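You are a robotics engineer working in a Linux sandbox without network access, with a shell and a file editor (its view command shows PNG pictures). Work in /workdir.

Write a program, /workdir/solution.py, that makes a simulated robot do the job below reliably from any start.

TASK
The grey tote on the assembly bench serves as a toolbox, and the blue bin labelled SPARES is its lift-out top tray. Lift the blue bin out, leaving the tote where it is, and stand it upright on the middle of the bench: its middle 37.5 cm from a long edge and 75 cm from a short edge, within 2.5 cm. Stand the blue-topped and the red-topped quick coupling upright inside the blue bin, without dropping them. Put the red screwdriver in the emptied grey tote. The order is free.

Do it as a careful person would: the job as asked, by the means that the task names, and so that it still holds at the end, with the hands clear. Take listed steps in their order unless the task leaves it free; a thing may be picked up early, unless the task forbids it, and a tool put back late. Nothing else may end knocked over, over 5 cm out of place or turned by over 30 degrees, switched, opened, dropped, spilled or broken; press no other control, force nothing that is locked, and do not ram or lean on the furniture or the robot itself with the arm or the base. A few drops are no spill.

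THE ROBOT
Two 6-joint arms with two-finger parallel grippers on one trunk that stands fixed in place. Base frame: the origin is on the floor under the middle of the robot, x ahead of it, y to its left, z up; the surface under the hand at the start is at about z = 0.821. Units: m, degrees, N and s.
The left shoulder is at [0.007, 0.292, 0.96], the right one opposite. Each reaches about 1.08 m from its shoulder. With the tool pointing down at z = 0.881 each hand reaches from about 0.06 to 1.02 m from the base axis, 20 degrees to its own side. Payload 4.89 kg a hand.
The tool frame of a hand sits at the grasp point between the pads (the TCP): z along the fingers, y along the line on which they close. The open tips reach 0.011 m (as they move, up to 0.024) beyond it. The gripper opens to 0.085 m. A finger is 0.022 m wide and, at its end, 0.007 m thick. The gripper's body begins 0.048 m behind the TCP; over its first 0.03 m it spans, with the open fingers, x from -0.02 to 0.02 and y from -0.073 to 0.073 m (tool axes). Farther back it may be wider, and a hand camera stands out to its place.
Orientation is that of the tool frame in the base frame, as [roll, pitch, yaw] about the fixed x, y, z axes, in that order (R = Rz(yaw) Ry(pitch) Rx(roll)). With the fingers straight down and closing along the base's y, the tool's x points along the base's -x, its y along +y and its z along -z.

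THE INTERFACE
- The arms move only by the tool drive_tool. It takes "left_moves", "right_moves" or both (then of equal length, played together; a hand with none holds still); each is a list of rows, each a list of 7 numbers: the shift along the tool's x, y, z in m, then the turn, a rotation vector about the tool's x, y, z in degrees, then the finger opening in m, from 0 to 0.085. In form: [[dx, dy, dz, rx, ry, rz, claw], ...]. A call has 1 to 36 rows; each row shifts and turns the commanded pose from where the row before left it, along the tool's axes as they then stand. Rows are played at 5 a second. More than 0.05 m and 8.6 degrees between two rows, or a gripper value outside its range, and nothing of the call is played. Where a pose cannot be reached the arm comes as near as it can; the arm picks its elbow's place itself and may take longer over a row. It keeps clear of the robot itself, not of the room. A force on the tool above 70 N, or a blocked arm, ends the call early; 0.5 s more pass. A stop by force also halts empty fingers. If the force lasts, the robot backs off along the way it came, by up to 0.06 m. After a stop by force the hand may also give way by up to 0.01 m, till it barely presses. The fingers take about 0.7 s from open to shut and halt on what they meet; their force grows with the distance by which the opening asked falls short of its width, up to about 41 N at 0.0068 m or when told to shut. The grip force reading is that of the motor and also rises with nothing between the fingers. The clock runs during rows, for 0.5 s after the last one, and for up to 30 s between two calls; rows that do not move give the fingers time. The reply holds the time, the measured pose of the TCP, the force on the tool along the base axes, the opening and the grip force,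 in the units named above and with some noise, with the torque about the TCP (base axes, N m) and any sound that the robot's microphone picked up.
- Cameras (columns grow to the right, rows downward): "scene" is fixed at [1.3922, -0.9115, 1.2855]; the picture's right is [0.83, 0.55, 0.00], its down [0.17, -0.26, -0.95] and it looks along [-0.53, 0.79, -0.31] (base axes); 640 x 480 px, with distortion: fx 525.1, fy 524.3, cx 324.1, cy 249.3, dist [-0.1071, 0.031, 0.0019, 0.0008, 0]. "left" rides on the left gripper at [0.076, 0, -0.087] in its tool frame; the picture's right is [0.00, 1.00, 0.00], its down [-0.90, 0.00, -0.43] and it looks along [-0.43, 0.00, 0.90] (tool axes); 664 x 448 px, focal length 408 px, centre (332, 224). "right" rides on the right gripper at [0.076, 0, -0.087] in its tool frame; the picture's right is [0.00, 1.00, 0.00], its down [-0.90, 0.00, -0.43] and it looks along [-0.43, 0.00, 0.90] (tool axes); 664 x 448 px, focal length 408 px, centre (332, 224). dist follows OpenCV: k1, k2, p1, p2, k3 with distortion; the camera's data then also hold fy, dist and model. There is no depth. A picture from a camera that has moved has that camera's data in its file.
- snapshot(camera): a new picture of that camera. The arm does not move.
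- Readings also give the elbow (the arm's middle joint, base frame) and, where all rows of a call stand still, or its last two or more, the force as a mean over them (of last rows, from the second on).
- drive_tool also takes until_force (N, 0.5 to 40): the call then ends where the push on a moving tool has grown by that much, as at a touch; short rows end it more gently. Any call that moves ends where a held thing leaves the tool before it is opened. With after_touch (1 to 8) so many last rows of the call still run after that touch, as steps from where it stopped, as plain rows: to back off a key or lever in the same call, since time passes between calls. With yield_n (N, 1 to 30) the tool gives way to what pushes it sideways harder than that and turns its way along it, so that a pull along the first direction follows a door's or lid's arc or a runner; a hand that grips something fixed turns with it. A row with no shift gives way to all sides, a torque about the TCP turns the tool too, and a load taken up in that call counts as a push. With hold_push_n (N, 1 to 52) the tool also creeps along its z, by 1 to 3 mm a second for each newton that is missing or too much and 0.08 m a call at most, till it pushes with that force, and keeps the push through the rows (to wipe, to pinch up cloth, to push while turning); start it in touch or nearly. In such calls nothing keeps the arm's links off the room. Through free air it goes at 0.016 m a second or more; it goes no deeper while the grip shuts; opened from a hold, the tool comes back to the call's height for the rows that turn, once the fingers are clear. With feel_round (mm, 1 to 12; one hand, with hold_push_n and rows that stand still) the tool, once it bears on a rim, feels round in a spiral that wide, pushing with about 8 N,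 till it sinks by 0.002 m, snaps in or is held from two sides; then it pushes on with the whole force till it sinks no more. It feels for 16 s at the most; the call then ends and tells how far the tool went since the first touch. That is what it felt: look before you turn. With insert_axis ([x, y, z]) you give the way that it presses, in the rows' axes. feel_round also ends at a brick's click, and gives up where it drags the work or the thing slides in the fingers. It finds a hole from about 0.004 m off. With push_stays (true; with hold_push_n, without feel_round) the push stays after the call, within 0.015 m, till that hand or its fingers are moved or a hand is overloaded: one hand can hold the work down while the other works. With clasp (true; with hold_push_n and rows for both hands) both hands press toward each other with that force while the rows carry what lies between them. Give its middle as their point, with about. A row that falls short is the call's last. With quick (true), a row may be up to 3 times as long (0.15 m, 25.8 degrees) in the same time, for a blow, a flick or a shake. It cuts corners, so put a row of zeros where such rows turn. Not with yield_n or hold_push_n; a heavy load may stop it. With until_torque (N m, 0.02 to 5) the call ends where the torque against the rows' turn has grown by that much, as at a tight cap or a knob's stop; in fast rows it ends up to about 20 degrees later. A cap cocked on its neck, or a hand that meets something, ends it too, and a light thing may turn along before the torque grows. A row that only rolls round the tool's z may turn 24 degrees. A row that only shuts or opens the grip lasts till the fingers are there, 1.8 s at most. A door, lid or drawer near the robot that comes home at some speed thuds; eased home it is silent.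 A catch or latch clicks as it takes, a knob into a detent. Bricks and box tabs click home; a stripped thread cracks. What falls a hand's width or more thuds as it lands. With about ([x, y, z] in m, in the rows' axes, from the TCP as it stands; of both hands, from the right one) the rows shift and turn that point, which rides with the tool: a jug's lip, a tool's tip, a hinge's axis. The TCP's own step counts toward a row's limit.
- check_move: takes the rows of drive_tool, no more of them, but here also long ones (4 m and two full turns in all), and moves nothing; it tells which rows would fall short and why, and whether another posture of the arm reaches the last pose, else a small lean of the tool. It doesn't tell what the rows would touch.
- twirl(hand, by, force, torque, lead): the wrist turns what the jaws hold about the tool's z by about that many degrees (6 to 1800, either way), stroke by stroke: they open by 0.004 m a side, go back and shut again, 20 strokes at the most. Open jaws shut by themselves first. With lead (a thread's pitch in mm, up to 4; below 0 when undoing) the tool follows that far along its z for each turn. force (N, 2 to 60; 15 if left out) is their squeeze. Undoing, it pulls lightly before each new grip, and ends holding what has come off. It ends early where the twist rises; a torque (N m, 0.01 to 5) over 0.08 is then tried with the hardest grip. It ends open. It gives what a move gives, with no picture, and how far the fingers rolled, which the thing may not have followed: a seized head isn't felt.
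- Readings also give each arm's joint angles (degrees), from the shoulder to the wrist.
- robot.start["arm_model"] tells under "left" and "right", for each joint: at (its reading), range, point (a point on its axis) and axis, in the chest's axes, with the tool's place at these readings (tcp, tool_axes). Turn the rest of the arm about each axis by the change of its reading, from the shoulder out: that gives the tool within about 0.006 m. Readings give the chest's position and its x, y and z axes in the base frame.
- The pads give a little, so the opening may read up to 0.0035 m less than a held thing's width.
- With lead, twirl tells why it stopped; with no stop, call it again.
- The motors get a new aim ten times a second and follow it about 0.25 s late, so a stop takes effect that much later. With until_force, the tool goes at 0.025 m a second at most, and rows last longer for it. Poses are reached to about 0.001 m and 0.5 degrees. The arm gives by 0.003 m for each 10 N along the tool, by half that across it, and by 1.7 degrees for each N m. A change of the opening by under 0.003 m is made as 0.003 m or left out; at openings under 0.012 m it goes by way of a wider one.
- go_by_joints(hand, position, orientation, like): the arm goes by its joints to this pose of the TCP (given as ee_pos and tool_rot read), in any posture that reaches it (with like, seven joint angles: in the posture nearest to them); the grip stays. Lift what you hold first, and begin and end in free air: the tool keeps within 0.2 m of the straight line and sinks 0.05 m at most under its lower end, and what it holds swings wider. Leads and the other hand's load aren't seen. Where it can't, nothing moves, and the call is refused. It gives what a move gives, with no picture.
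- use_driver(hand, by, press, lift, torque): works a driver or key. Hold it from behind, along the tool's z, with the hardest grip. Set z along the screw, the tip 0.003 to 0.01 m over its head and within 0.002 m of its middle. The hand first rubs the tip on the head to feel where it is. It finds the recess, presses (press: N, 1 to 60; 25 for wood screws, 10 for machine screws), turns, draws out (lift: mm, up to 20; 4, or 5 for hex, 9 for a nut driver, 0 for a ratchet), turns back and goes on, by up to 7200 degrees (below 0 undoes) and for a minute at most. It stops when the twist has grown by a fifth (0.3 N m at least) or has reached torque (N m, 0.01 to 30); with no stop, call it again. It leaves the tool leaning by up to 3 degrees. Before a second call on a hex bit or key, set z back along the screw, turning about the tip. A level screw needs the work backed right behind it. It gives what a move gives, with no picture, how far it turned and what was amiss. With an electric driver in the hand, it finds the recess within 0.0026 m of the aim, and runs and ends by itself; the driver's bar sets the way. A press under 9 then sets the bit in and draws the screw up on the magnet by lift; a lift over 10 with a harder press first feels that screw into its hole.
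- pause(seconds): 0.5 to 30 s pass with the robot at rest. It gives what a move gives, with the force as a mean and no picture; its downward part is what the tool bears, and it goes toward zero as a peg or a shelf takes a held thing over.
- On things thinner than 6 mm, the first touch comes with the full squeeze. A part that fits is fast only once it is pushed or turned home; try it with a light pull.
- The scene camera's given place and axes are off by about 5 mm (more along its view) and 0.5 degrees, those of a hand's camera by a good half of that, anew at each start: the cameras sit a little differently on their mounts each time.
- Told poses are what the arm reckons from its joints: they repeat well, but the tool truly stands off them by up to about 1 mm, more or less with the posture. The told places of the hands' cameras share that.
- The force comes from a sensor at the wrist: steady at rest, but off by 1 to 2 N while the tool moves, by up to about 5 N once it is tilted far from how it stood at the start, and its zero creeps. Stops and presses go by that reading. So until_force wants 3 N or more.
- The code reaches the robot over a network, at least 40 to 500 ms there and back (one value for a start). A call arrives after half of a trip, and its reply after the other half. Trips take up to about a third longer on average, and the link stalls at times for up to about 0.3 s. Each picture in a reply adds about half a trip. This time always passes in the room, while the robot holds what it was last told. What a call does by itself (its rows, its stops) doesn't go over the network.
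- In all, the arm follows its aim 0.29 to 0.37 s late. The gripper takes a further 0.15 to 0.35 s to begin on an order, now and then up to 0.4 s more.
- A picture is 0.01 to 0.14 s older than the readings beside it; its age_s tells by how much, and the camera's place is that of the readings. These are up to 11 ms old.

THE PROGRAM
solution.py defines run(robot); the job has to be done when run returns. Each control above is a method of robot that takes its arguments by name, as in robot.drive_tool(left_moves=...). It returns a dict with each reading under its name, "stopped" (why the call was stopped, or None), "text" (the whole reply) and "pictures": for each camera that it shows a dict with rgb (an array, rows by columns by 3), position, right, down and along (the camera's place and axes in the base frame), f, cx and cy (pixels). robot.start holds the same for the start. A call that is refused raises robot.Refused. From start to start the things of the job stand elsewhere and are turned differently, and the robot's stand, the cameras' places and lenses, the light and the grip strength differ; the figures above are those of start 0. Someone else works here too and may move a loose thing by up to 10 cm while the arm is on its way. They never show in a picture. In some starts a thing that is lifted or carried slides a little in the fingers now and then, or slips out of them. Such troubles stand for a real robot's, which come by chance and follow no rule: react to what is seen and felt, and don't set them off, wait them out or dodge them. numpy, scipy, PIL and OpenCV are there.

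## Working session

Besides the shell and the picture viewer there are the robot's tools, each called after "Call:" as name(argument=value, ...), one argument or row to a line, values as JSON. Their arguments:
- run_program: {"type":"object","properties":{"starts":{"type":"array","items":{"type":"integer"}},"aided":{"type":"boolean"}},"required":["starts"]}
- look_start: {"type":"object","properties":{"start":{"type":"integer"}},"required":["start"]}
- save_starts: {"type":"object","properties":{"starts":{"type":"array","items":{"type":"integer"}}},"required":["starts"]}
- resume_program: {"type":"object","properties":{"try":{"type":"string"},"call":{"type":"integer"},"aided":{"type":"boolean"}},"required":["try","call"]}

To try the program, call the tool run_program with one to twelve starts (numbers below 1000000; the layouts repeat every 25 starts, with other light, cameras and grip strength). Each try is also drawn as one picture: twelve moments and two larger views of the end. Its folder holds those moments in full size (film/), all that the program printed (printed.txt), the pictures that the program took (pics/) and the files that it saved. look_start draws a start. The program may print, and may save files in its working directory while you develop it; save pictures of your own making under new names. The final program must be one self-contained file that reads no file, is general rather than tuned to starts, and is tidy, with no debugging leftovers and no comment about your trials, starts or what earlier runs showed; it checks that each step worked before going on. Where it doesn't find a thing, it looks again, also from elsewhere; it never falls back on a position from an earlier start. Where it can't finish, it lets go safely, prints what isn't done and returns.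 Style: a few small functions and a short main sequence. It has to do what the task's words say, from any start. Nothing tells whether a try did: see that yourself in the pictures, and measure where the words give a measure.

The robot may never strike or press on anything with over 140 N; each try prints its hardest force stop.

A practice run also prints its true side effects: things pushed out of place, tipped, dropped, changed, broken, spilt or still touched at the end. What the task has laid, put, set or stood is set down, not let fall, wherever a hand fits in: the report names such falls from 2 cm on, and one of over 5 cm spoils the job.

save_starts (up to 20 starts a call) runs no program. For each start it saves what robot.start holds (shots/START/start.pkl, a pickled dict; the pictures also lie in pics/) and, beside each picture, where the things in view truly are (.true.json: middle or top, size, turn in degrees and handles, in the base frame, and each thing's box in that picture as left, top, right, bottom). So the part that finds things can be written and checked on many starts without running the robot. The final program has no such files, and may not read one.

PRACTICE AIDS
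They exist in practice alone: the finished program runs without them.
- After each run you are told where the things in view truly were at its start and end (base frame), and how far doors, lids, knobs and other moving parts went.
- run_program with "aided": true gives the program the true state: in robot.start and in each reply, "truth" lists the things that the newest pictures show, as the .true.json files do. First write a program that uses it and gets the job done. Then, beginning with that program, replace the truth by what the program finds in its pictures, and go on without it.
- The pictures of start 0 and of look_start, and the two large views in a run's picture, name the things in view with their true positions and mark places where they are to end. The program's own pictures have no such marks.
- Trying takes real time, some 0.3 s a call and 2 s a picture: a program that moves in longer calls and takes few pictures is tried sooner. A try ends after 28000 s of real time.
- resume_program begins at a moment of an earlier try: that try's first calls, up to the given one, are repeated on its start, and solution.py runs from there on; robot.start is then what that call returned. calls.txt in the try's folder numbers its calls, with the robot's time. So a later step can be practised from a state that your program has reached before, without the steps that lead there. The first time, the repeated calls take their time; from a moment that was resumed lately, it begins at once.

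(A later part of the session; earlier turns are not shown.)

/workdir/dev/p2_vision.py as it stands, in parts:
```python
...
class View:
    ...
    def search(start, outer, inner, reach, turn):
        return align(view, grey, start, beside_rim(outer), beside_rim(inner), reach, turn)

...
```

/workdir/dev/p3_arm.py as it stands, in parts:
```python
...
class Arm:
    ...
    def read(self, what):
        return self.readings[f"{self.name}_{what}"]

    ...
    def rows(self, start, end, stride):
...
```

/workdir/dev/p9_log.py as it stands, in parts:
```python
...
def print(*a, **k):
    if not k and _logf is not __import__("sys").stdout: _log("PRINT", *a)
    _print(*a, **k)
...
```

Call:
run_program(
  starts=[25,29,30,31,32,33,35,36,37,38,39,52],
)

```text
start 25: the program ran to its end; ended at 304 s after 121 calls; force stops 0; side effects: none; picture: runs/014_start25/film.png
truly, at the start (base frame, m): picking bin middle [0.875, -0.367, 0.882], turned 0.0 degrees; left assembly bench top [0.925, 0.0, 0.822], turned 0.0 degrees; quick coupling middle [0.665, 0.288, 0.853], turned -77.0 degrees; quick coupling middle [0.777, 0.331, 0.853], turned -61.0 degrees; insulated screwdriver middle [0.732, 0.073, 0.836], turned -5.0 degrees
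truly, at the end (base frame, m): picking bin middle [0.925, 0.005, 0.879], turned -25.0 degrees; quick coupling middle [0.917, 0.014, 0.856], turned -93.0 degrees; quick coupling middle [0.91, -0.048, 0.856], turned -94.0 degrees; insulated screwdriver middle [0.875, -0.36, 0.839], turned -15.0 degrees; kit 4417 bin top [0.875, -0.372, 0.825], turned 0.0 degrees
Trouble: the red coupling is not where it was.
The job is done.

start 29: the program ran to its end; ended at 301 s after 117 calls; force stops 0; side effects: none; picture: runs/014_start29/film.png
truly, at the start (base frame, m): picking bin middle [0.931, -0.241, 0.882], turned 0.0 degrees; left assembly bench top [0.925, 0.05, 0.822], turned 0.0 degrees; quick coupling middle [0.734, 0.326, 0.853], turned 38.0 degrees; spares bin in trolley slot 12 top [0.931, -0.242, 0.828], turned 0.0 degrees; quick coupling middle [1.032, 0.303, 0.853], turned -163.0 degrees; insulated screwdriver middle [0.678, -0.104, 0.836], turned 91.0 degrees; kit 4417 bin top [0.931, -0.246, 0.825], turned 0.0 degrees
truly, at the end (base frame, m): picking bin middle [0.925, 0.052, 0.879], turned -25.0 degrees; left assembly bench top [0.925, 0.05, 0.822], turned 0.0 degrees; quick coupling middle [0.919, 0.061, 0.856], turned 52.0 degrees; spares bin in trolley slot 12 top [0.924, 0.052, 0.825], turned -25.0 degrees; quick coupling middle [0.935, -0.001, 0.856], turned 174.0 degrees; insulated screwdriver middle [0.934, -0.254, 0.839], turned 16.0 degrees; kit 4417 bin top [0.931, -0.246, 0.825], turned 0.0 degrees
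Trouble: the blue coupling has moved.
The job is done.

start 30: the program ran to its end; ended at 291 s after 117 calls; force stops 0; side effects: none; picture: runs/014_start30/film.png
truly, at the start (base frame, m): picking bin middle [0.875, -0.22, 0.882], turned 0.0 degrees; left assembly bench top [0.925, 0.1, 0.822], turned 0.0 degrees; quick coupling middle [0.663, 0.262, 0.853], turned -65.0 degrees; spares bin in trolley slot 12 top [0.875, -0.221, 0.828], turned 0.0 degrees; quick coupling middle [0.786, 0.144, 0.853], turned 43.0 degrees; insulated screwdriver middle [0.708, -0.01, 0.836], turned -19.0 degrees; kit 4417 bin top [0.875, -0.225, 0.825], turned 0.0 degrees
truly, at the end (base frame, m): picking bin middle [0.927, 0.099, 0.879], turned -24.0 degrees; quick coupling middle [0.922, 0.11, 0.856], turned -73.0 degrees; quick coupling middle [0.933, 0.049, 0.856], turned 38.0 degrees; insulated screwdriver middle [0.875, -0.213, 0.839], turned -15.0 degrees; kit 4417 bin top [0.875, -0.225, 0.825], turned 0.0 degrees
Trouble: the blue coupling has moved.
The job is done.

start 31: the program ran to its end; ended at 290 s after 105 calls; force stops 0; side effects: none; picture: runs/014_start31/film.png
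truly, at the start (base frame, m): picking bin middle [0.875, -0.28, 0.882], turned 0.0 degrees; left assembly bench top [0.925, 0.1, 0.822], turned 0.0 degrees; quick coupling middle [0.842, 0.346, 0.853], turned 130.0 degrees; spares bin in trolley slot 12 top [0.875, -0.281, 0.828], turned 0.0 degrees; quick coupling middle [0.927, 0.259, 0.853], turned -62.0 degrees; insulated screwdriver middle [0.71, 0.208, 0.836], turned -28.0 degrees; kit 4417 bin top [0.875, -0.285, 0.825], turned 0.0 degrees
truly, at the end (base frame, m): picking bin middle [0.924, 0.104, 0.879], turned -25.0 degrees; left assembly bench top [0.925, 0.1, 0.822], turned 0.0 degrees; quick coupling middle [0.916, 0.111, 0.856], turned 116.0 degrees; spares bin in trolley slot 12 top [0.924, 0.103, 0.825], turned -25.0 degrees; quick coupling middle [0.908, 0.05, 0.856], turned -47.0 degrees; insulated screwdriver middle [0.878, -0.273, 0.839], turned -15.0 degrees; kit 4417 bin top [0.875, -0.285, 0.825], turned 0.0 degrees
The job is done.

start 32: the program ran to its end; ended at 271 s after 106 calls; force stops 0; side effects: none; picture: runs/014_start32/film.png
truly, at the start (base frame, m): picking bin middle [0.845, -0.241, 0.882], turned 0.0 degrees; left assembly bench top [0.925, 0.05, 0.822], turned 0.0 degrees; quick coupling middle [0.778, 0.195, 0.853], turned 111.0 degrees; spares bin in trolley slot 12 top [0.845, -0.242, 0.828], turned 0.0 degrees; quick coupling middle [0.693, 0.427, 0.853], turned 173.0 degrees; insulated screwdriver middle [0.648, 0.255, 0.836], turned 66.0 degrees
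truly, at the end (base frame, m): picking bin middle [0.925, 0.053, 0.879], turned -25.0 degrees; left assembly bench top [0.925, 0.05, 0.822], turned 0.0 degrees; quick coupling middle [0.919, 0.063, 0.856], turned 105.0 degrees; spares bin in trolley slot 12 top [0.925, 0.052, 0.825], turned -25.0 degrees; quick coupling middle [0.925, 0.005, 0.856], turned 140.0 degrees; insulated screwdriver middle [0.848, -0.255, 0.839], turned 15.0 degrees; kit 4417 bin top [0.845, -0.246, 0.825], turned 0.0 degrees
The job is done.

start 33: the program ran to its end; ended at 312 s after 125 calls; force stops 0; side effects: none; picture: runs/014_start33/film.png
truly, at the start (base frame, m): picking bin middle [0.826, -0.191, 0.882], turned 0.0 degrees; left assembly bench top [0.925, 0.1, 0.822], turned 0.0 degrees; quick coupling middle [0.718, 0.34, 0.853], turned 97.0 degrees; spares bin in trolley slot 12 top [0.826, -0.192, 0.828], turned 0.0 degrees; quick coupling middle [0.66, 0.504, 0.853], turned -79.0 degrees; insulated screwdriver middle [0.708, 0.089, 0.836], turned -110.0 degrees; kit 4417 bin top [0.826, -0.196, 0.825], turned 0.0 degrees; picking bin middle [0.826, -0.195, 0.867], turned 0.0 degrees
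truly, at the end (base frame, m): picking bin middle [0.925, 0.103, 0.879], turned -25.0 degrees; quick coupling middle [0.918, 0.112, 0.856], turned 78.0 degrees; quick coupling middle [0.925, 0.053, 0.856], turned -114.0 degrees; insulated screwdriver middle [0.825, -0.206, 0.839], turned -165.0 degrees; kit 4417 bin top [0.826, -0.196, 0.825], turned 0.0 degrees
Trouble: the blue coupling has moved.
The job is done.

start 35: the program ran to its end; ended at 268 s after 101 calls; force stops 0; side effects: none; picture: runs/014_start35/film.png
truly, at the start (base frame, m): picking bin middle [0.875, -0.263, 0.882], turned 0.0 degrees; left assembly bench top [0.925, 0.1, 0.822], turned 0.0 degrees; quick coupling middle [0.729, 0.264, 0.853], turned 139.0 degrees; quick coupling middle [0.766, 0.182, 0.853], turned -161.0 degrees; insulated screwdriver middle [0.724, -0.004, 0.836], turned 101.0 degrees; picking bin middle [0.875, -0.267, 0.867], turned 0.0 degrees
truly, at the end (base frame, m): picking bin middle [0.923, 0.097, 0.879], turned -25.0 degrees; quick coupling middle [0.916, 0.107, 0.856], turned 135.0 degrees; quick coupling middle [0.923, 0.05, 0.856], turned -174.0 degrees; insulated screwdriver middle [0.875, -0.253, 0.839], turned 165.0 degrees; kit 4417 bin top [0.875, -0.268, 0.825], turned 0.0 degrees
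The job is done.

start 36: the program ran to its end; ended at 279 s after 115 calls; force stops 0; side effects: none; picture: runs/014_start36/film.png
truly, at the start (base frame, m): picking bin middle [0.88, -0.241, 0.882], turned 0.0 degrees; left assembly bench top [0.975, 0.05, 0.822], turned 0.0 degrees; quick coupling middle [0.787, 0.424, 0.853], turned 19.0 degrees; spares bin in trolley slot 12 top [0.88, -0.242, 0.828], turned 0.0 degrees; quick coupling middle [0.85, 0.237, 0.853], turned 46.0 degrees; insulated screwdriver middle [0.71, 0.023, 0.836], turned -121.0 degrees; kit 4417 bin top [0.88, -0.246, 0.825], turned 0.0 degrees
truly, at the end (base frame, m): picking bin middle [0.975, 0.054, 0.879], turned -25.0 degrees; quick coupling middle [0.98, -0.011, 0.856], turned -10.0 degrees; quick coupling middle [0.967, 0.062, 0.856], turned 40.0 degrees; insulated screwdriver middle [0.88, -0.256, 0.839], turned -164.0 degrees; kit 4417 bin top [0.88, -0.246, 0.825], turned 0.0 degrees
The job is done.

start 37: the program ran to its end; ended at 297 s after 105 calls; force stops 0; side effects: none; picture: runs/014_start37/film.png
truly, at the start (base frame, m): picking bin middle [0.875, -0.31, 0.882], turned 0.0 degrees; left assembly bench top [0.925, 0.05, 0.822], turned 0.0 degrees; quick coupling middle [0.93, 0.242, 0.853], turned -179.0 degrees; spares bin in trolley slot 12 top [0.875, -0.311, 0.828], turned 0.0 degrees; quick coupling middle [0.796, 0.158, 0.853], turned 44.0 degrees; insulated screwdriver middle [0.591, 0.064, 0.834], turned 108.0 degrees; kit 4417 bin top [0.875, -0.315, 0.825], turned 0.0 degrees
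truly, at the end (base frame, m): picking bin middle [0.926, 0.053, 0.879], turned -25.0 degrees; left assembly bench top [0.925, 0.05, 0.822], turned 0.0 degrees; quick coupling middle [0.917, 0.06, 0.856], turned -165.0 degrees; spares bin in trolley slot 12 top [0.925, 0.053, 0.825], turned -25.0 degrees; quick coupling middle [0.909, -0.002, 0.856], turned 39.0 degrees; insulated screwdriver middle [0.876, -0.324, 0.839], turned 15.0 degrees; kit 4417 bin top [0.875, -0.315, 0.825], turned 0.0 degrees
The job is done.

start 38: the program ran to its end; ended at 243 s after 101 calls; force stops 0; side effects: none; picture: runs/014_start38/film.png
truly, at the start (base frame, m): picking bin middle [0.937, -0.291, 0.882], turned 0.0 degrees; left assembly bench top [0.925, 0.0, 0.822], turned 0.0 degrees; quick coupling middle [0.841, 0.21, 0.853], turned 174.0 degrees; spares bin in trolley slot 12 top [0.937, -0.292, 0.828], turned 0.0 degrees; quick coupling middle [0.753, 0.384, 0.853], turned 1.0 degrees; insulated screwdriver middle [0.652, -0.055, 0.836], turned -80.0 degrees; kit 4417 bin top [0.937, -0.296, 0.825], turned 0.0 degrees
truly, at the end (base frame, m): picking bin middle [0.927, 0.004, 0.879], turned -25.0 degrees; left assembly bench top [0.925, 0.0, 0.822], turned 0.0 degrees; quick coupling middle [0.919, 0.012, 0.856], turned 169.0 degrees; spares bin in trolley slot 12 top [0.927, 0.003, 0.825], turned -25.0 degrees; quick coupling middle [0.912, -0.05, 0.856], turned -34.0 degrees; insulated screwdriver middle [0.94, -0.285, 0.839], turned -15.0 degrees; kit 4417 bin top [0.937, -0.296, 0.825], turned 0.0 degrees
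The job is done.

start 39: the program ran to its end; ended at 325 s after 129 calls; force stops 0; side effects: none; picture: runs/014_start39/film.png
truly, at the start (base frame, m): picking bin middle [0.903, -0.291, 0.882], turned 0.0 degrees; left assembly bench top [0.925, 0.0, 0.822], turned 0.0 degrees; quick coupling middle [0.802, 0.083, 0.853], turned 155.0 degrees; spares bin in trolley slot 12 top [0.903, -0.292, 0.828], turned 0.0 degrees; quick coupling middle [1.077, 0.135, 0.853], turned -92.0 degrees; insulated screwdriver middle [0.722, -0.08, 0.836], turned -31.0 degrees; kit 4417 bin top [0.903, -0.296, 0.825], turned 0.0 degrees
truly, at the end (base frame, m): picking bin middle [0.928, 0.005, 0.879], turned -25.0 degrees; left assembly bench top [0.925, 0.0, 0.822], turned 0.0 degrees; quick coupling middle [0.916, 0.012, 0.856], turned 158.0 degrees; spares bin in trolley slot 12 top [0.927, 0.004, 0.825], turned -25.0 degrees; quick coupling middle [0.911, -0.048, 0.856], turned -99.0 degrees; insulated screwdriver middle [0.901, -0.284, 0.839], turned -15.0 degrees; kit 4417 bin top [0.903, -0.296, 0.825], turned 0.0 degrees
The job is done.

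start 52: the program ran to its end; ended at 252 s after 105 calls; force stops 0; side effects: none; picture: runs/014_start52/film.png
truly, at the start (base frame, m): picking bin middle [0.925, -0.241, 0.882], turned 0.0 degrees; left assembly bench top [0.925, 0.05, 0.822], turned 0.0 degrees; quick coupling middle [0.675, 0.339, 0.853], turned 9.0 degrees; spares bin in trolley slot 12 top [0.925, -0.242, 0.828], turned 0.0 degrees; quick coupling middle [0.713, 0.441, 0.853], turned 74.0 degrees; insulated screwdriver middle [0.679, 0.191, 0.836], turned -82.0 degrees; kit 4417 bin top [0.925, -0.246, 0.825], turned 0.0 degrees
truly, at the end (base frame, m): picking bin middle [0.924, 0.05, 0.879], turned -25.0 degrees; left assembly bench top [0.925, 0.05, 0.822], turned 0.0 degrees; quick coupling middle [0.917, 0.058, 0.856], turned -7.0 degrees; spares bin in trolley slot 12 top [0.924, 0.049, 0.825], turned -25.0 degrees; quick coupling middle [0.924, 0.0, 0.856], turned 39.0 degrees; insulated screwdriver middle [0.926, -0.251, 0.839], turned -166.0 degrees; kit 4417 bin top [0.925, -0.246, 0.825], turned 0.0 degrees
The job is done.
```

```bash
cd /workdir; python3 - <<'EOF'
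import glob,re
for r in sorted(glob.glob('runs/013_*')+glob.glob('runs/014_*')):
    L=open(r+'/log.txt').read().split('\n')
    out=[]
    for i,l in enumerate(L):
        m=re.search(r'INHAND (.*) iou (\S+)>(\S+) shift \[(.*)\] turn (\S+) torque',l)
        if m: out.append(f"{m[1][:3]}:{m[2][1:]},{float(m[5]):.0f}")
        elif 'NONE' in l: out.append('NONE')
        m=re.search(r'rows(\d+) .*stopped in row (\d+)',l)
        if m: out.append(f"[{int(m[1])-int(m[2])}]")
    print(r[5:],' '.join(out))
EOF
grep -h -B7 "PRINT Trouble" runs/014_*/log.txt | grep -v "PIC" | cut -c1-170
```

```text
013_start1 bin:.00,-2 bin:.99,-2 bin:.99,-3 [2] scr:.91,-2 scr:.95,0 scr:.96,-1 [2] blu:.93,-1 blu:.88,0 blu:.61,0 [1] red:.92,-2 red:.88,-3 red:.90,-2 [2]
013_start2 bin:.00,0 bin:.99,2 bin:.00,2 [1] scr:.92,-0 scr:.94,0 scr:.95,-1 [1] blu:.91,-1 blu:.87,-0 blu:.96,0 [1] red:.97,0 red:.94,-2 red:.92,-2 [2]
013_start3 bin:.98,-4 bin:.97,-4 bin:.98,-4 [2] scr:.92,-0 scr:.95,1 scr:.95,1 [3] blu:.89,0 blu:.81,-1 blu:.91,0 [2] red:.91,0 red:.90,-0 red:.91,-0 [2]
013_start9 bin:.99,-2 bin:.98,-2 bin:.99,-2 [1] scr:.92,0 scr:.91,1 scr:.93,0 [1] blu:.92,-0 blu:.92,0 blu:.89,-2 [2] red:.95,0 red:.91,-0 red:.87,-2 [2]
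014_start25 bin:.99,-1 bin:.00,-0 bin:.00,-0 [2] scr:.95,2 scr:.96,2 scr:.95,1 [3] blu:.92,-1 blu:.90,0 blu:.97,0 [2] red:.98,0 red:.94,-1 red:.94,-2 [3]
014_start29 bin:.98,-3 bin:.98,-3 bin:.98,-3 [3] scr:.93,-1 scr:.87,-2 scr:.87,-2 [3] blu:.95,0 blu:.93,-0 blu:.91,-0 [2] red:.95,0 red:.91,-2 red:.92,-2 [2]
014_start30 bin:.99,-4 bin:.98,-4 bin:.98,-4 [2] scr:.96,2 scr:.96,2 scr:.95,2 [2] blu:.88,-1 blu:.90,0 blu:.92,0 [2] red:.93,0 red:.90,-2 red:.90,-2 [2]
014_start31 bin:.00,-0 bin:.00,-0 bin:.00,-0 [3] scr:.96,0 scr:.95,0 scr:.96,-0 [2] blu:.93,-0 blu:.92,-0 blu:.93,-0 [2] red:.94,0 red:.90,-0 red:.84,-2 [2]
014_start32 bin:.98,-3 bin:.98,-3 bin:.98,-3 [2] scr:.90,-0 scr:.92,1 scr:.94,-0 [2] blu:.93,-0 blu:.89,-0 blu:.97,-0 [2] red:.94,0 red:.90,-2 red:.88,-2 [2]
014_start33 bin:.99,-2 bin:.99,-1 bin:.99,-1 [2] scr:.95,0 scr:.95,1 scr:.96,0 [2] blu:.96,0 blu:.90,1 blu:.95,0 [2] red:.94,-1 red:.92,-2 red:.92,-2 [2]
014_start35 bin:.99,-3 bin:.98,-3 bin:.99,-3 [1] scr:.92,-1 scr:.90,-1 scr:.93,-1 [2] blu:.93,-0 blu:.93,-0 blu:.98,0 [2] red:.95,-0 red:.91,-2 red:.91,-2 [2]
014_start36 bin:.99,-3 bin:.98,-3 bin:.98,-3 [2] scr:.89,-2 scr:.94,0 scr:.92,-1 [3] red:.96,0 red:.90,-2 red:.89,-2 [2] blu:.94,-0 blu:.92,-0 blu:.91,-0 [2]
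014_start37 bin:.99,-2 bin:.98,-3 bin:.98,-3 [2] scr:.89,-0 scr:.93,1 scr:.92,1 [2] blu:.89,0 blu:.86,0 blu:.91,0 [2] red:.91,0 red:.88,0 red:.87,-2 [2]
014_start38 bin:.99,-2 bin:.00,-2 bin:.00,-0 [1] scr:.92,0 scr:.96,0 scr:.92,-1 [2] blu:.95,-0 blu:.89,-0 blu:.96,-0 [2] red:.93,-2 red:.92,-2 red:.92,-2 [2]
014_start39 bin:.00,1 bin:.00,1 bin:.00,2 [2] scr:.96,2 scr:.96,2 scr:.96,3 [2] blu:.91,-0 blu:.80,-1 blu:.90,-0 [2] red:.93,-0 red:.94,-1 red:.94,-1 [1] red:.96,0 red:.91,-1 red:.91,-2 [2]
014_start52 bin:.99,-2 bin:.00,-1 bin:.00,-2 [2] scr:.95,-1 scr:.91,-0 scr:.93,-1 [2] blu:.89,-2 blu:.89,0 blu:.97,0 [2] red:.96,-0 red:.93,-1 red:.94,-1 [2]
  LOOK(red coupling) 0.8s red coupling [773.4 332.5 822. ] -1
CHOOSE red coupling 8.2s left score 31.0 hand [770.4 334.3 886.4] rpy[180.  -20.  -30.6] roll 143 -> [920.7 -41.7 825. ] rpy[  0.    0.  -54.9] roll 144
  t197.2 l rows3 [ 770.3  334.2 1026.2] rpy[-179.8  -19.9  -30.6] w70.4 F[-0.5  0.   0.2]   
  t201.5 l rows2 [770.5 334.3 936.4] rpy[-179.8  -19.9  -30.6] w70.4 F[-0.8 -0.5  0.1] UF  
  LOOK(red coupling) 0.0s 
PRINT Trouble: the red coupling is not where it was.
--
  LOOK(blue coupling) 1.0s blue coupling [733.8 326.7 822. ] 1
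CHOOSE blue coupling 4.8s left score 33.6 hand [731.3 327.5 886.7] rpy[180.  -15.  -19.2] roll 156 -> [918.7  60.1 825. ] rpy[  0.    0.  -34.4] roll 159
  t129.4 l rows27 [ 731.4  327.  1026.6] rpy[179.8 -14.8 -18.9] w70.4 F[-1.   0.1  0.6]   
  t133.9 l rows2 [731.2 327.1 936.9] rpy[180.  -15.1 -19.4] w70.4 F[-0.9 -0.8  0.7] UF  
  LOOK(blue coupling) 0.9s blue coupling [766.1 257.4 822. ] 1
PRINT Trouble: the blue coupling has moved.
--
  LOOK(blue coupling) 1.6s blue coupling [661.6 262.1 822. ] 1; red coupling [784.4 143.7 822. ] 1
CHOOSE blue coupling 4.8s left score 34.3 hand [659.4 263.3 886.7] rpy[180.  -15.  -29.1] roll 151 -> [918.8 108.8 825. ] rpy[  0.    0.  -33.8] roll 157
  t125.9 l rows26 [ 659.3  263.7 1027.5] rpy[-179.9  -14.9  -29.2] w70.5 F[ 1.1 -0.3  1.7]   
  t131.1 l rows3 [660.1 262.2 936.3] rpy[180.  -14.8 -29.4] w70.5 F[0.1 0.  1.6] UF  
  LOOK(blue coupling) 0.6s blue coupling [726.9 315.5 822. ] 4
PRINT Trouble: the blue coupling has moved.
--
  LOOK(blue coupling) 1.8s blue coupling [717.3 341.2 822. ] -0; red coupling [660.2 505.1 822. ] 0
CHOOSE blue coupling 5.3s left score 34.5 hand [715.7 341.8 886.8] rpy[180.  -10.  -20.2] roll 154 -> [915.5 111.6 825. ] rpy[  0.    0.  -34.9] roll 156
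  t153.1 l rows26 [ 716.   342.3 1026.7] rpy[-179.9  -10.   -19.9] w69.8 F[ 0.   1.  -0.1]   
  t157.4 l rows2 [716.  342.2 937.3] rpy[-179.9  -10.   -20.5] w69.8 F[-0.3  0.7  0.4] UF  
  LOOK(blue coupling) 0.8s blue coupling [661.5 337.5 822. ] -1
PRINT Trouble: the blue coupling has moved.
```

Call:
run_program(
  starts=[1001,2503,10004,20005,31256,47507,100008,250009,500010,750011,900012,999988],
)

```text
start 1001: the program ran to its end; ended at 260 s after 109 calls; force stops 0; side effects: none; picture: runs/015_start1001/film.png
truly, at the start (base frame, m): picking bin middle [0.884, -0.291, 0.882], turned 0.0 degrees; left assembly bench top [0.975, 0.0, 0.822], turned 0.0 degrees; quick coupling middle [0.786, 0.371, 0.853], turned -72.0 degrees; spares bin in trolley slot 12 top [0.884, -0.292, 0.828], turned 0.0 degrees; quick coupling middle [0.802, 0.055, 0.853], turned -156.0 degrees; insulated screwdriver middle [0.736, 0.072, 0.836], turned -96.0 degrees; kit 4417 bin top [0.884, -0.296, 0.825], turned 0.0 degrees
truly, at the end (base frame, m): picking bin middle [0.974, -0.001, 0.879], turned -28.0 degrees; quick coupling middle [0.971, 0.017, 0.856], turned -81.0 degrees; quick coupling middle [0.957, -0.054, 0.856], turned -155.0 degrees; insulated screwdriver middle [0.884, -0.302, 0.839], turned -165.0 degrees; kit 4417 bin top [0.884, -0.296, 0.825], turned 0.0 degrees
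The job is done.

start 2503: the program ran to its end; ended at 328 s after 122 calls; force stops 0; side effects: none; picture: runs/015_start2503/film.png
truly, at the start (base frame, m): picking bin middle [0.875, -0.326, 0.882], turned 0.0 degrees; left assembly bench top [0.925, 0.0, 0.822], turned 0.0 degrees; quick coupling middle [0.744, 0.192, 0.853], turned -153.0 degrees; quick coupling middle [0.802, -0.001, 0.853], turned 150.0 degrees; insulated screwdriver middle [0.653, -0.175, 0.836], turned -88.0 degrees
truly, at the end (base frame, m): picking bin middle [0.925, 0.004, 0.879], turned -25.0 degrees; left assembly bench top [0.925, 0.0, 0.822], turned 0.0 degrees; quick coupling middle [0.918, 0.012, 0.856], turned -164.0 degrees; spares bin in trolley slot 12 top [0.925, 0.003, 0.825], turned -25.0 degrees; quick coupling middle [0.938, -0.04, 0.856], turned 145.0 degrees; insulated screwdriver middle [0.876, -0.319, 0.839], turned -15.0 degrees; kit 4417 bin top [0.875, -0.331, 0.825], turned 0.0 degrees
Trouble: the blue coupling has moved.
The job is done.

start 10004: the program ran to its end; ended at 255 s after 101 calls; force stops 0; side effects: none; picture: runs/015_start10004/film.png
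truly, at the start (base frame, m): picking bin middle [0.931, -0.241, 0.882], turned 0.0 degrees; left assembly bench top [0.925, 0.05, 0.822], turned 0.0 degrees; quick coupling middle [0.734, 0.326, 0.853], turned 38.0 degrees; spares bin in trolley slot 12 top [0.931, -0.242, 0.828], turned 0.0 degrees; quick coupling middle [1.032, 0.303, 0.853], turned -163.0 degrees; insulated screwdriver middle [0.678, -0.104, 0.836], turned 91.0 degrees; kit 4417 bin top [0.931, -0.246, 0.825], turned 0.0 degrees
truly, at the end (base frame, m): picking bin middle [0.925, 0.051, 0.879], turned -25.0 degrees; left assembly bench top [0.925, 0.05, 0.822], turned 0.0 degrees; quick coupling middle [0.92, 0.06, 0.856], turned 22.0 degrees; spares bin in trolley slot 12 top [0.924, 0.05, 0.825], turned -25.0 degrees; quick coupling middle [0.933, -0.002, 0.856], turned 173.0 degrees; insulated screwdriver middle [0.933, -0.254, 0.839], turned 15.0 degrees; kit 4417 bin top [0.931, -0.246, 0.825], turned 0.0 degrees
The job is done.

start 20005: the program ran to its end; ended at 254 s after 101 calls; force stops 0; side effects: none; picture: runs/015_start20005/film.png
truly, at the start (base frame, m): picking bin middle [0.875, -0.22, 0.882], turned 0.0 degrees; left assembly bench top [0.925, 0.1, 0.822], turned 0.0 degrees; quick coupling middle [0.663, 0.262, 0.853], turned -65.0 degrees; spares bin in trolley slot 12 top [0.875, -0.221, 0.828], turned 0.0 degrees; quick coupling middle [0.786, 0.144, 0.853], turned 43.0 degrees; insulated screwdriver middle [0.708, -0.01, 0.836], turned -19.0 degrees; kit 4417 bin top [0.875, -0.225, 0.825], turned 0.0 degrees
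truly, at the end (base frame, m): picking bin middle [0.925, 0.101, 0.879], turned -25.0 degrees; quick coupling middle [0.919, 0.111, 0.856], turned -70.0 degrees; quick coupling middle [0.926, 0.053, 0.856], turned 39.0 degrees; insulated screwdriver middle [0.878, -0.214, 0.839], turned -14.0 degrees; kit 4417 bin top [0.875, -0.225, 0.825], turned 0.0 degrees
The job is done.

start 31256: the program ran to its end; ended at 247 s after 105 calls; force stops 0; side effects: none; picture: runs/015_start31256/film.png
truly, at the start (base frame, m): picking bin middle [0.875, -0.28, 0.882], turned 0.0 degrees; left assembly bench top [0.925, 0.1, 0.822], turned 0.0 degrees; quick coupling middle [0.842, 0.346, 0.853], turned 130.0 degrees; spares bin in trolley slot 12 top [0.875, -0.281, 0.828], turned 0.0 degrees; quick coupling middle [0.927, 0.259, 0.853], turned -62.0 degrees; insulated screwdriver middle [0.71, 0.208, 0.836], turned -28.0 degrees; kit 4417 bin top [0.875, -0.285, 0.825], turned 0.0 degrees; picking bin middle [0.875, -0.284, 0.867], turned 0.0 degrees
truly, at the end (base frame, m): picking bin middle [0.924, 0.103, 0.879], turned -25.0 degrees; quick coupling middle [0.917, 0.11, 0.856], turned 117.0 degrees; quick coupling middle [0.91, 0.049, 0.856], turned -46.0 degrees; insulated screwdriver middle [0.879, -0.276, 0.839], turned -16.0 degrees; kit 4417 bin top [0.875, -0.285, 0.825], turned 0.0 degrees
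The job is done.

start 47507: the program ran to its end; ended at 261 s after 106 calls; force stops 0; side effects: none; picture: runs/015_start47507/film.png
truly, at the start (base frame, m): picking bin middle [0.845, -0.241, 0.882], turned 0.0 degrees; left assembly bench top [0.925, 0.05, 0.822], turned 0.0 degrees; quick coupling middle [0.778, 0.195, 0.853], turned 111.0 degrees; spares bin in trolley slot 12 top [0.845, -0.242, 0.828], turned 0.0 degrees; quick coupling middle [0.693, 0.427, 0.853], turned 173.0 degrees; insulated screwdriver middle [0.648, 0.255, 0.836], turned 66.0 degrees; kit 4417 bin top [0.845, -0.246, 0.825], turned 0.0 degrees; picking bin middle [0.845, -0.245, 0.867], turned 0.0 degrees
truly, at the end (base frame, m): picking bin middle [0.926, 0.054, 0.879], turned -25.0 degrees; left assembly bench top [0.925, 0.05, 0.822], turned 0.0 degrees; quick coupling middle [0.918, 0.06, 0.856], turned 106.0 degrees; spares bin in trolley slot 12 top [0.925, 0.053, 0.825], turned -25.0 degrees; quick coupling middle [0.911, -0.003, 0.856], turned 138.0 degrees; insulated screwdriver middle [0.846, -0.252, 0.839], turned 15.0 degrees; kit 4417 bin top [0.845, -0.246, 0.825], turned 0.0 degrees
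The job is done.

start 100008: the program ran to its end; ended at 306 s after 125 calls; force stops 0; side effects: none; picture: runs/015_start100008/film.png
truly, at the start (base frame, m): picking bin middle [0.826, -0.191, 0.882], turned 0.0 degrees; left assembly bench top [0.925, 0.1, 0.822], turned 0.0 degrees; quick coupling middle [0.718, 0.34, 0.853], turned 97.0 degrees; spares bin in trolley slot 12 top [0.826, -0.192, 0.828], turned 0.0 degrees; quick coupling middle [0.66, 0.504, 0.853], turned -79.0 degrees; insulated screwdriver middle [0.708, 0.089, 0.836], turned -110.0 degrees; kit 4417 bin top [0.826, -0.196, 0.825], turned 0.0 degrees
truly, at the end (base frame, m): picking bin middle [0.927, 0.101, 0.879], turned -25.0 degrees; quick coupling middle [0.919, 0.11, 0.856], turned 84.0 degrees; quick coupling middle [0.927, 0.052, 0.856], turned -109.0 degrees; insulated screwdriver middle [0.827, -0.204, 0.839], turned -164.0 degrees; kit 4417 bin top [0.826, -0.194, 0.825], turned 0.0 degrees
Trouble: the red coupling has moved.
The job is done.

start 250009: the program ran to its end; ended at 297 s after 121 calls; force stops 0; side effects: none; picture: runs/015_start250009/film.png
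truly, at the start (base frame, m): picking bin middle [0.875, -0.241, 0.882], turned 0.0 degrees; left assembly bench top [0.925, 0.1, 0.822], turned 0.0 degrees; quick coupling middle [0.695, 0.431, 0.853], turned -138.0 degrees; spares bin in trolley slot 12 top [0.875, -0.242, 0.828], turned 0.0 degrees; quick coupling middle [0.787, 0.465, 0.853], turned 177.0 degrees; insulated screwdriver middle [0.686, 0.152, 0.836], turned -139.0 degrees; kit 4417 bin top [0.875, -0.246, 0.825], turned 0.0 degrees; picking bin middle [0.875, -0.245, 0.867], turned 0.0 degrees
truly, at the end (base frame, m): picking bin middle [0.925, 0.102, 0.879], turned -25.0 degrees; quick coupling middle [0.919, 0.112, 0.856], turned -157.0 degrees; quick coupling middle [0.924, 0.052, 0.856], turned 143.0 degrees; insulated screwdriver middle [0.872, -0.233, 0.839], turned -165.0 degrees; kit 4417 bin top [0.875, -0.246, 0.825], turned 0.0 degrees
Trouble: the blue coupling has moved.
The job is done.

start 500010: the program ran to its end; ended at 287 s after 101 calls; force stops 0; side effects: none; picture: runs/015_start500010/film.png
truly, at the start (base frame, m): picking bin middle [0.875, -0.263, 0.882], turned 0.0 degrees; left assembly bench top [0.925, 0.1, 0.822], turned 0.0 degrees; quick coupling middle [0.729, 0.264, 0.853], turned 139.0 degrees; quick coupling middle [0.766, 0.182, 0.853], turned -161.0 degrees; insulated screwdriver middle [0.724, -0.004, 0.836], turned 101.0 degrees
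truly, at the end (base frame, m): picking bin middle [0.925, 0.098, 0.879], turned -25.0 degrees; quick coupling middle [0.918, 0.108, 0.856], turned 125.0 degrees; quick coupling middle [0.927, 0.051, 0.856], turned -164.0 degrees; insulated screwdriver middle [0.875, -0.255, 0.839], turned 166.0 degrees; kit 4417 bin top [0.875, -0.268, 0.825], turned 0.0 degrees
truly, parts that move: top pedestal drawer slides from 0 (shut) to 450 (open) mm: 0 at the start, 0 to 0 on the way, 0 at the end
The job is done.

start 750011: the program ran to its end; ended at 344 s after 141 calls; force stops 0; side effects: none; picture: runs/015_start750011/film.png
truly, at the start (base frame, m): picking bin middle [0.88, -0.241, 0.882], turned 0.0 degrees; left assembly bench top [0.975, 0.05, 0.822], turned 0.0 degrees; quick coupling middle [0.787, 0.424, 0.853], turned 19.0 degrees; spares bin in trolley slot 12 top [0.88, -0.242, 0.828], turned 0.0 degrees; quick coupling middle [0.85, 0.237, 0.853], turned 46.0 degrees; insulated screwdriver middle [0.71, 0.023, 0.836], turned -121.0 degrees
truly, at the end (base frame, m): picking bin middle [0.975, 0.056, 0.879], turned -25.0 degrees; left assembly bench top [0.975, 0.05, 0.822], turned 0.0 degrees; quick coupling middle [0.969, 0.066, 0.856], turned -5.0 degrees; spares bin in trolley slot 12 top [0.975, 0.055, 0.825], turned -25.0 degrees; quick coupling middle [0.971, -0.001, 0.856], turned 63.0 degrees; insulated screwdriver middle [0.881, -0.255, 0.839], turned -165.0 degrees; kit 4417 bin top [0.88, -0.246, 0.825], turned 0.0 degrees
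Trouble: there is no room for the red coupling.
The job is done.

start 900012: the program ran to its end; ended at 293 s after 105 calls; force stops 0; side effects: none; picture: runs/015_start900012/film.png
truly, at the start (base frame, m): picking bin middle [0.875, -0.31, 0.882], turned 0.0 degrees; left assembly bench top [0.925, 0.05, 0.822], turned 0.0 degrees; quick coupling middle [0.93, 0.242, 0.853], turned -179.0 degrees; spares bin in trolley slot 12 top [0.875, -0.311, 0.828], turned 0.0 degrees; quick coupling middle [0.796, 0.158, 0.853], turned 44.0 degrees; insulated screwdriver middle [0.591, 0.064, 0.834], turned 108.0 degrees; kit 4417 bin top [0.875, -0.315, 0.825], turned 0.0 degrees
truly, at the end (base frame, m): picking bin middle [0.927, 0.055, 0.879], turned -29.0 degrees; left assembly bench top [0.925, 0.05, 0.822], turned 0.0 degrees; quick coupling middle [0.919, 0.062, 0.856], turned -177.0 degrees; spares bin in trolley slot 12 top [0.926, 0.055, 0.825], turned -29.0 degrees; quick coupling middle [0.908, 0.002, 0.856], turned 35.0 degrees; insulated screwdriver middle [0.877, -0.325, 0.839], turned 14.0 degrees; kit 4417 bin top [0.875, -0.315, 0.825], turned 0.0 degrees
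The job is done.

start 999988: the program ran to its end; ended at 271 s after 103 calls; force stops 0; side effects: none; picture: runs/015_start999988/film.png
truly, at the start (base frame, m): picking bin middle [0.937, -0.291, 0.882], turned 0.0 degrees; left assembly bench top [0.925, 0.0, 0.822], turned 0.0 degrees; quick coupling middle [0.841, 0.21, 0.853], turned 174.0 degrees; spares bin in trolley slot 12 top [0.937, -0.292, 0.828], turned 0.0 degrees; quick coupling middle [0.753, 0.384, 0.853], turned 1.0 degrees; insulated screwdriver middle [0.652, -0.055, 0.836], turned -80.0 degrees; kit 4417 bin top [0.937, -0.296, 0.825], turned 0.0 degrees
truly, at the end (base frame, m): picking bin middle [0.926, 0.007, 0.879], turned -25.0 degrees; quick coupling middle [0.919, 0.017, 0.856], turned 169.0 degrees; quick coupling middle [0.925, -0.04, 0.856], turned -33.0 degrees; insulated screwdriver middle [0.941, -0.285, 0.839], turned -15.0 degrees; kit 4417 bin top [0.937, -0.296, 0.825], turned 0.0 degrees
The job is done.
```

```bash
cd /workdir; cat > dev/slides.py <<'EOF'
import glob,re,sys
for r in sorted(sys.argv[1:]):
    L=open(r+'/log.txt').read().split('\n')
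    out=[]
    for i,l in enumerate(L):
        m=re.search(r'INHAND (.*) iou (\S+)>(\S+) shift \[(.*)\] turn (\S+) torque',l)
        if m: out.append(f"{m[1][:1]}{float(m[2])*100:.0f}/{float(m[5]):.0f}")
        elif 'NONE' in l: out.append('NONE')
        m=re.search(r'rows(\d+) .*stopped in row (\d+)',l)
        if m: out.append(f"[{int(m[1])-int(m[2])}]")
    print(r[9:],' '.join(out))
EOF
python3 dev/slides.py runs/015_*; echo; grep -v PIC runs/015_start100008/log.txt | sed -n 1,75p | cut -c1-200
```

```text
start100008 b95/-1 b94/-1 b95/-1 [2] s93/0 s95/-0 s97/-0 [2] b95/-0 b97/-0 b94/0 [2] r95/0 r93/-2 r93/-2 [1]
start10004 b98/-3 b97/-3 b97/-3 [1] s87/-1 s91/-0 s88/-1 [2] b94/-0 b96/0 b95/0 [2] r96/0 r92/-2 r90/-2 [2]
start1001 b100/-1 b100/-1 b100/-2 [2] s97/-0 s96/0 s97/-0 [1] b97/-2 b97/0 b97/-0 [1] r95/-0 r92/-2 r93/-2 [2]
start20005 b98/-3 b98/-3 b98/-3 [2] s95/1 s96/1 s95/1 [3] b96/0 b87/0 b94/0 [2] r95/-0 r92/-2 r92/-2 [2]
start250009 b99/-2 b99/-2 b99/-2 [3] s93/-0 s91/0 s94/-0 [2] b94/-0 b94/-0 b94/-0 [2] r95/-0 r95/-1 r94/-2 [3]
start2503 b99/-2 b99/-2 b99/-2 [2] s95/2 s96/2 s95/3 [3] b93/-0 b89/-0 b92/-0 [2] r95/-1 r95/-1 r96/-2 [2]
start31256 b100/-1 b100/-1 b99/-1 [2] s94/1 s92/1 s97/0 [3] b88/0 b86/1 b87/-1 [2] r96/0 r89/0 r87/-2 [3]
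start47507 b100/0 b100/-1 b100/-1 [2] s95/0 s97/-0 s97/-0 [1] b94/0 b84/-1 b84/-2 [2] r94/0 r88/-0 r86/-2 [2]
start500010 b98/-3 b99/-2 b99/-3 [2] s96/-1 s92/1 s94/0 [2] b94/-0 b90/-0 b90/-1 [1] r92/-0 r89/-2 r88/-2 [2]
start750011 b98/-3 b98/-3 b98/-3 [2] s95/-1 s94/-0 s97/-1 [3] b87/-0 b91/-1 b91/0 [1] r92/0 r92/0 r90/0 r94/0 r93/0 [2] r93/1 r90/1 r91/1 [2]
start900012 b100/0 b99/0 b100/-0 [2] s89/-0 s94/2 s94/2 [4] b92/-0 b88/-0 b92/-0 [2] r96/0 r91/-0 r86/-2 [2]
start999988 b98/-3 b98/-3 b98/-3 [2] s97/-0 s93/-0 s94/-0 [3] b92/-0 b82/-1 b94/0 [2] r94/-0 r92/-2 r91/-2 [2]

  t2.5 r rows9 [ 419.7 -499.2 1249.7] rpy[179.8   0.1 180. ] w85.2 F[-0.1  0.  -0.1]   
  t4.2 l rows5 [ 579.4  420.3 1300.4] rpy[-179.8    0.  -180. ] w85.2 F[ 0.1 -0.3  0.4]   
BENCH None
  t6.3 l rows5 [ 420.3  499.5 1250. ] rpy[179.9   0.  180. ] w85.2 F[ 0.4 -0.7 -0.2]   
  t8.2 r rows6 [ 579.9 -309.5 1299.6] rpy[-179.8   -0.1 -180. ] w85.2 F[ 0.  -0.3  0. ]   
BENCH [924.1  98.5 822. ] rpy[0.  0.  0.1]
  LOOK(None) 1.4s blue coupling [718.  338.6 822. ] -2; red coupling [659.4 502.5 822. ] 0; screwdriver [707.2  88.  822. ] -109
  LOOK(None) 2.7s bin [ 830.3 -192.5  825. ] 1; screwdriver [708.6  88.4 822. ] -110
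  t15.7 r rows11 [ 834.3 -216.5 1127. ] rpy[-179.9  -24.9  100. ] w85.2 F[ 0.6 -0.6  2.3]   
  LOOK(tote) 0.5s bin [ 826.6 -193.8  825. ] 0; tote [ 825.7 -197.2  822. ] -1
CHOOSE screwdriver 1.7s left score 35.9 hand [725.6 135.5 849. ] rpy[-180.     0.    70.2] roll -97 -> [724.  148.3 822. ] rpy[   0.     0.  -104.9] roll -98
CHOOSE blue coupling 0.7s left score 36.0 hand [718.  338.6 887. ] rpy[180.    0.  157.7] roll -27 -> [683.9 248.3 822. ] rpy[  0.    0.  150.1] roll -27
CHOOSE red coupling 0.3s left score 36.0 hand [659.4 502.5 887. ] rpy[180.    0.  170.3] roll -30 -> [683.7 448.3 822. ] rpy[  0.    0.  165.1] roll -30
  t21.6 r rows1 [ 829.5 -213.  1130.5] rpy[179.9 -24.9 100. ] w85.2 F[ 0.8 -0.5  2.2]   
  LOOK(bin) 0.2s bin [ 826.1 -193.6  825. ] -0
CHOOSE bin 0.2s left score 32.1 hand [ 755.6 -191.9  922.7] rpy[-180.  -20.  -90.] roll 120 -> [924.1  98.5 822. ] rpy[  0.    0.  -24.9] roll 69
  t25.2 r rows12 [ 420.6 -500.7 1248.2] rpy[ 179.4    0.1 -179.9] w85.2 F[0.5 0.2 0.2]   
  t29.7 l rows18 [ 804.6 -156.6 1126.3] rpy[179.9 -29.9 -60. ] w85.2 F[ 0.  -2.  -0.8]   
  LOOK(bin) 0.3s bin [ 827.9 -194.4  825. ] 0
CHOOSE bin 0.1s left score 32.3 hand [ 757.4 -192.9  922.7] rpy[180.  -20.  -89.8] roll 120 -> [924.1  98.5 822. ] rpy[  0.    0.  -24.9] roll 69
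  t31.6 l rows4 [ 737.8 -181.5 1063.7] rpy[-179.8  -19.9  -89.9] w34.8 F[ 0.5 -1.3 -0.1]   
  t36.1 l rows3 [ 756.5 -192.9  971.4] rpy[180.  -19.8 -89.7] w34.8 F[ 0.1 -1.3  0.2] UF  
  LOOK(bin) 0.3s bin [ 826.1 -193.8  825. ] 0
  t39.2 l rows2 [ 756. -193.  923.] rpy[179.8 -20.5 -89.7] w34.8 F[ 0.4 -1.6  0.2] UF  
  LOOK(bin) 0.4s bin [ 825.8 -190.2  825. ] 0
  t41.8 l rows3 [ 756.  -193.   923.1] rpy[179.8 -20.5 -89.7] w2.7 F[ 0.4 -2.2  0. ]   
  t44.9 l rows12 [ 736.7 -182.1 1062.4] rpy[-180.   -19.7  -89.8] w3.3 F[ 0.3 -1.7 -2.4]   
  INHAND bin iou 0.95>0.99 shift [-2.6  3.9] turn -1.1 torque [20. 15.  0.]
  LOOK(None) 0.0s 
  t48.2 l rows12 [ 839.9  131.6 1059.9] rpy[ 179.9  -20.  -115.2] w3.3 F[ 0.3 -1.6 -2.2]   
  INHAND bin iou 0.94>0.98 shift [-2.8  2.9] turn -1.3 torque [26. 16. -2.]
  LOOK(bin) 0.3s screwdriver [709.5  87.5 822. ] -110
  t49.7 l rows1 [ 841.1  131.6 1059.9] rpy[-179.7  -19.9 -114.8] w3.3 F[ 0.1 -1.4 -2.5]   
  t55.1 l rows4 [861.3 130.3 944.2] rpy[ 179.9  -20.  -115.2] w3.3 F[ 0.3 -1.8 -1.9] UF  
  INHAND bin iou 0.95>0.99 shift [-2.6  3.2] turn -1.1 torque [29. 16. -2.]
  LOOK(None) 0.3s 
  t58.5 l rows14 [860.5 130.  920.5] rpy[-179.8  -20.4 -114.8] w2.7 F[ 0.3 -1.7  0.4] UF stopped in row 12 (left hand): the force on the tool changed by as muc 
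  t60.1 l rows3 [861.1 129.2 920.4] rpy[ 179.7  -20.1 -114.6] w16.8 F[ 0.3 -1.4  0.1]   
  t63.0 l rows11 [ 838.9  132.3 1059.2] rpy[-179.5  -19.9 -114.8] w16.8 F[ 0.8 -1.2 -0.7]   
  t65.1 l rows7 [ 913.3  115.4 1127.6] rpy[179.7 -24.9 -60.1] w85.2 F[ 0.5 -2.4 -0.2]   
  LOOK(bin) 0.3s bin [927.7  98.9 822. ] -25
  t69.5 l rows16 [ 421.3  500.3 1248.7] rpy[-179.7    0.3  179.9] w85.2 F[ 0.5 -0.6  0.3]   
  t73.2 r rows14 [ 818.7 -179.1 1126.2] rpy[179.7 -25.2 -69.9] w85.2 F[ 0.1  1.1 -1.9]   
  LOOK(tote) 0.3s tote [ 826.8 -193.4  822. ] 0
  t77.3 r rows14 [ 419.9 -500.6 1249.3] rpy[ 179.6    0.1 -179.8] w85.2 F[-0.1  0.3 -0.1]   
  t80.4 l rows12 [ 708.6   68.  1125.1] rpy[-179.5  -25.5   89.7] w85.2 F[-0.9  1.9  0. ]   
  LOOK(screwdriver) 0.5s screwdriver [708.8  89.1 822. ] -110
CHOOSE screwdriver 0.2s right score 35.4 hand [725.  134.  850.5] rpy[-180.    10.  -109.9] roll 41 -> [ 826.9 -203.4  825. ] rpy[   0.     0.  -164.6] roll 9
  t84.5 l rows12 [ 418.5  500.8 1246.8] rpy[-179.7    0.5 -179.7] w85.2 F[ 0.  -0.1  0.3]   
  t88.8 r rows18 [ 695.4  100.8 1124.6] rpy[179.6 -25.  -40.1] w85.2 F[-0.7  1.7 -1.8]   
  LOOK(screwdriver) 0.3s screwdriver [707.7  89.  822. ] -110
CHOOSE screwdriver 0.1s right score 35.3 hand [724.1 133.9 850.5] rpy[ 180.    10.  -110.2] roll 40 -> [ 826.9 -203.4  825. ] rpy[   0.     0.  -164.6] roll 9
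  t92.0 r rows10 [724.6 133.2 991.8] rpy[-179.9   10.  -109.9] w60.3 F[0.1 0.2 1.4]   
  t96.5 r rows3 [724.3 134.3 899.3] rpy[-179.9   10.  -110.3] w60.3 F[ 0.3 -0.1  1.3] UF  
  LOOK(screwdriver) 1.0s screwdriver [706.8  89.4 822. ] -110
  t100.3 r rows2 [723.6 134.6 850.6] rpy[-179.9   10.  -110.3] w60.3 F[0.1 0.2 1.3] UF  
  LOOK(screwdriver) 1.0s screwdriver [706.5  88.7 822. ] -110
  t103.4 r rows3 [723.7 134.6 850.9] rpy[-179.9   10.  -110.3] w32.1 F[-0.2 -0.1  1.7]   
  t106.5 r rows12 [723.  133.4 990.5] rpy[ 179.7   10.3 -109.9] w32.1 F[ 0.6  0.2 -0.1]   
  INHAND screwdriver iou 0.93>0.93 shift [-0.3  0.7] turn 0.1 torque [-4. 10.  0.]
  LOOK(None) 0.5s 
  t110.3 r rows12 [ 871.5 -191.2  995.1] rpy[-179.5   10.2 -164.8] w32.1 F[-0.4  1.  -1.1]   
  INHAND screwdriver iou 0.95>0.97 shift [-1.3  2.8] turn -0.1 torque [-15.  -6.  -4.]
  LOOK(bin) 0.1s bin [925.4 103.7 822. ] -24
  t111.5 r rows1 [ 873.9 -190.8  994.2] rpy[-180.    10.1 -164.2] w32.1 F[-0.6  1.1 -1. ]   
  t116.8 r rows4 [ 872.1 -190.4  878.3] rpy[ 179.5    9.9 -164.9] w32.1 F[ 0.3  0.1 -0.3] UF  
  INHAND screwdriver iou 0.97>0.97 shift [0.2 0.5] turn -0.5 torque [-2.  4.  1.]
  LOOK(None) 0.0s 
  t120.0 r rows14 [ 873.1 -191.3  853.7] rpy[-180.    10.1 -164.8] w32.1 F[-1.   0.4  0.6] UF stopped in row 12 (right hand): the force on the tool changed by as mu 
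  t121.6 r rows3 [ 873.1 -191.3  853.8] rpy[-180.    10.1 -164.3] w45.6 F[0.1 0.4 0.5]   
  t124.7 r rows12 [ 872.7 -189.7  993.6] rpy[-179.9    9.6 -164.8] w45.6 F[ 0.2  0.5 -0.5]   
  t128.0 r rows13 [ 829.8 -222.3 1130.5] rpy[180.  -24.7 100. ] w85.2 F[ 0.5 -0.2  2.6]   
  LOOK(screwdriver) 0.6s screwdriver [ 827.5 -205.8  825. ] -164
  t132.7 r rows12 [ 421.  -501.8 1247.6] rpy[ 179.9    0.3 -179.8] w85.2 F[-0.2  0.3  0.5]   
  t136.1 l rows9 [ 732.4  325.8 1128. ] rpy[179.7 -25.2 140.1] w85.2 F[-0.2  1.  -0.6]   
```

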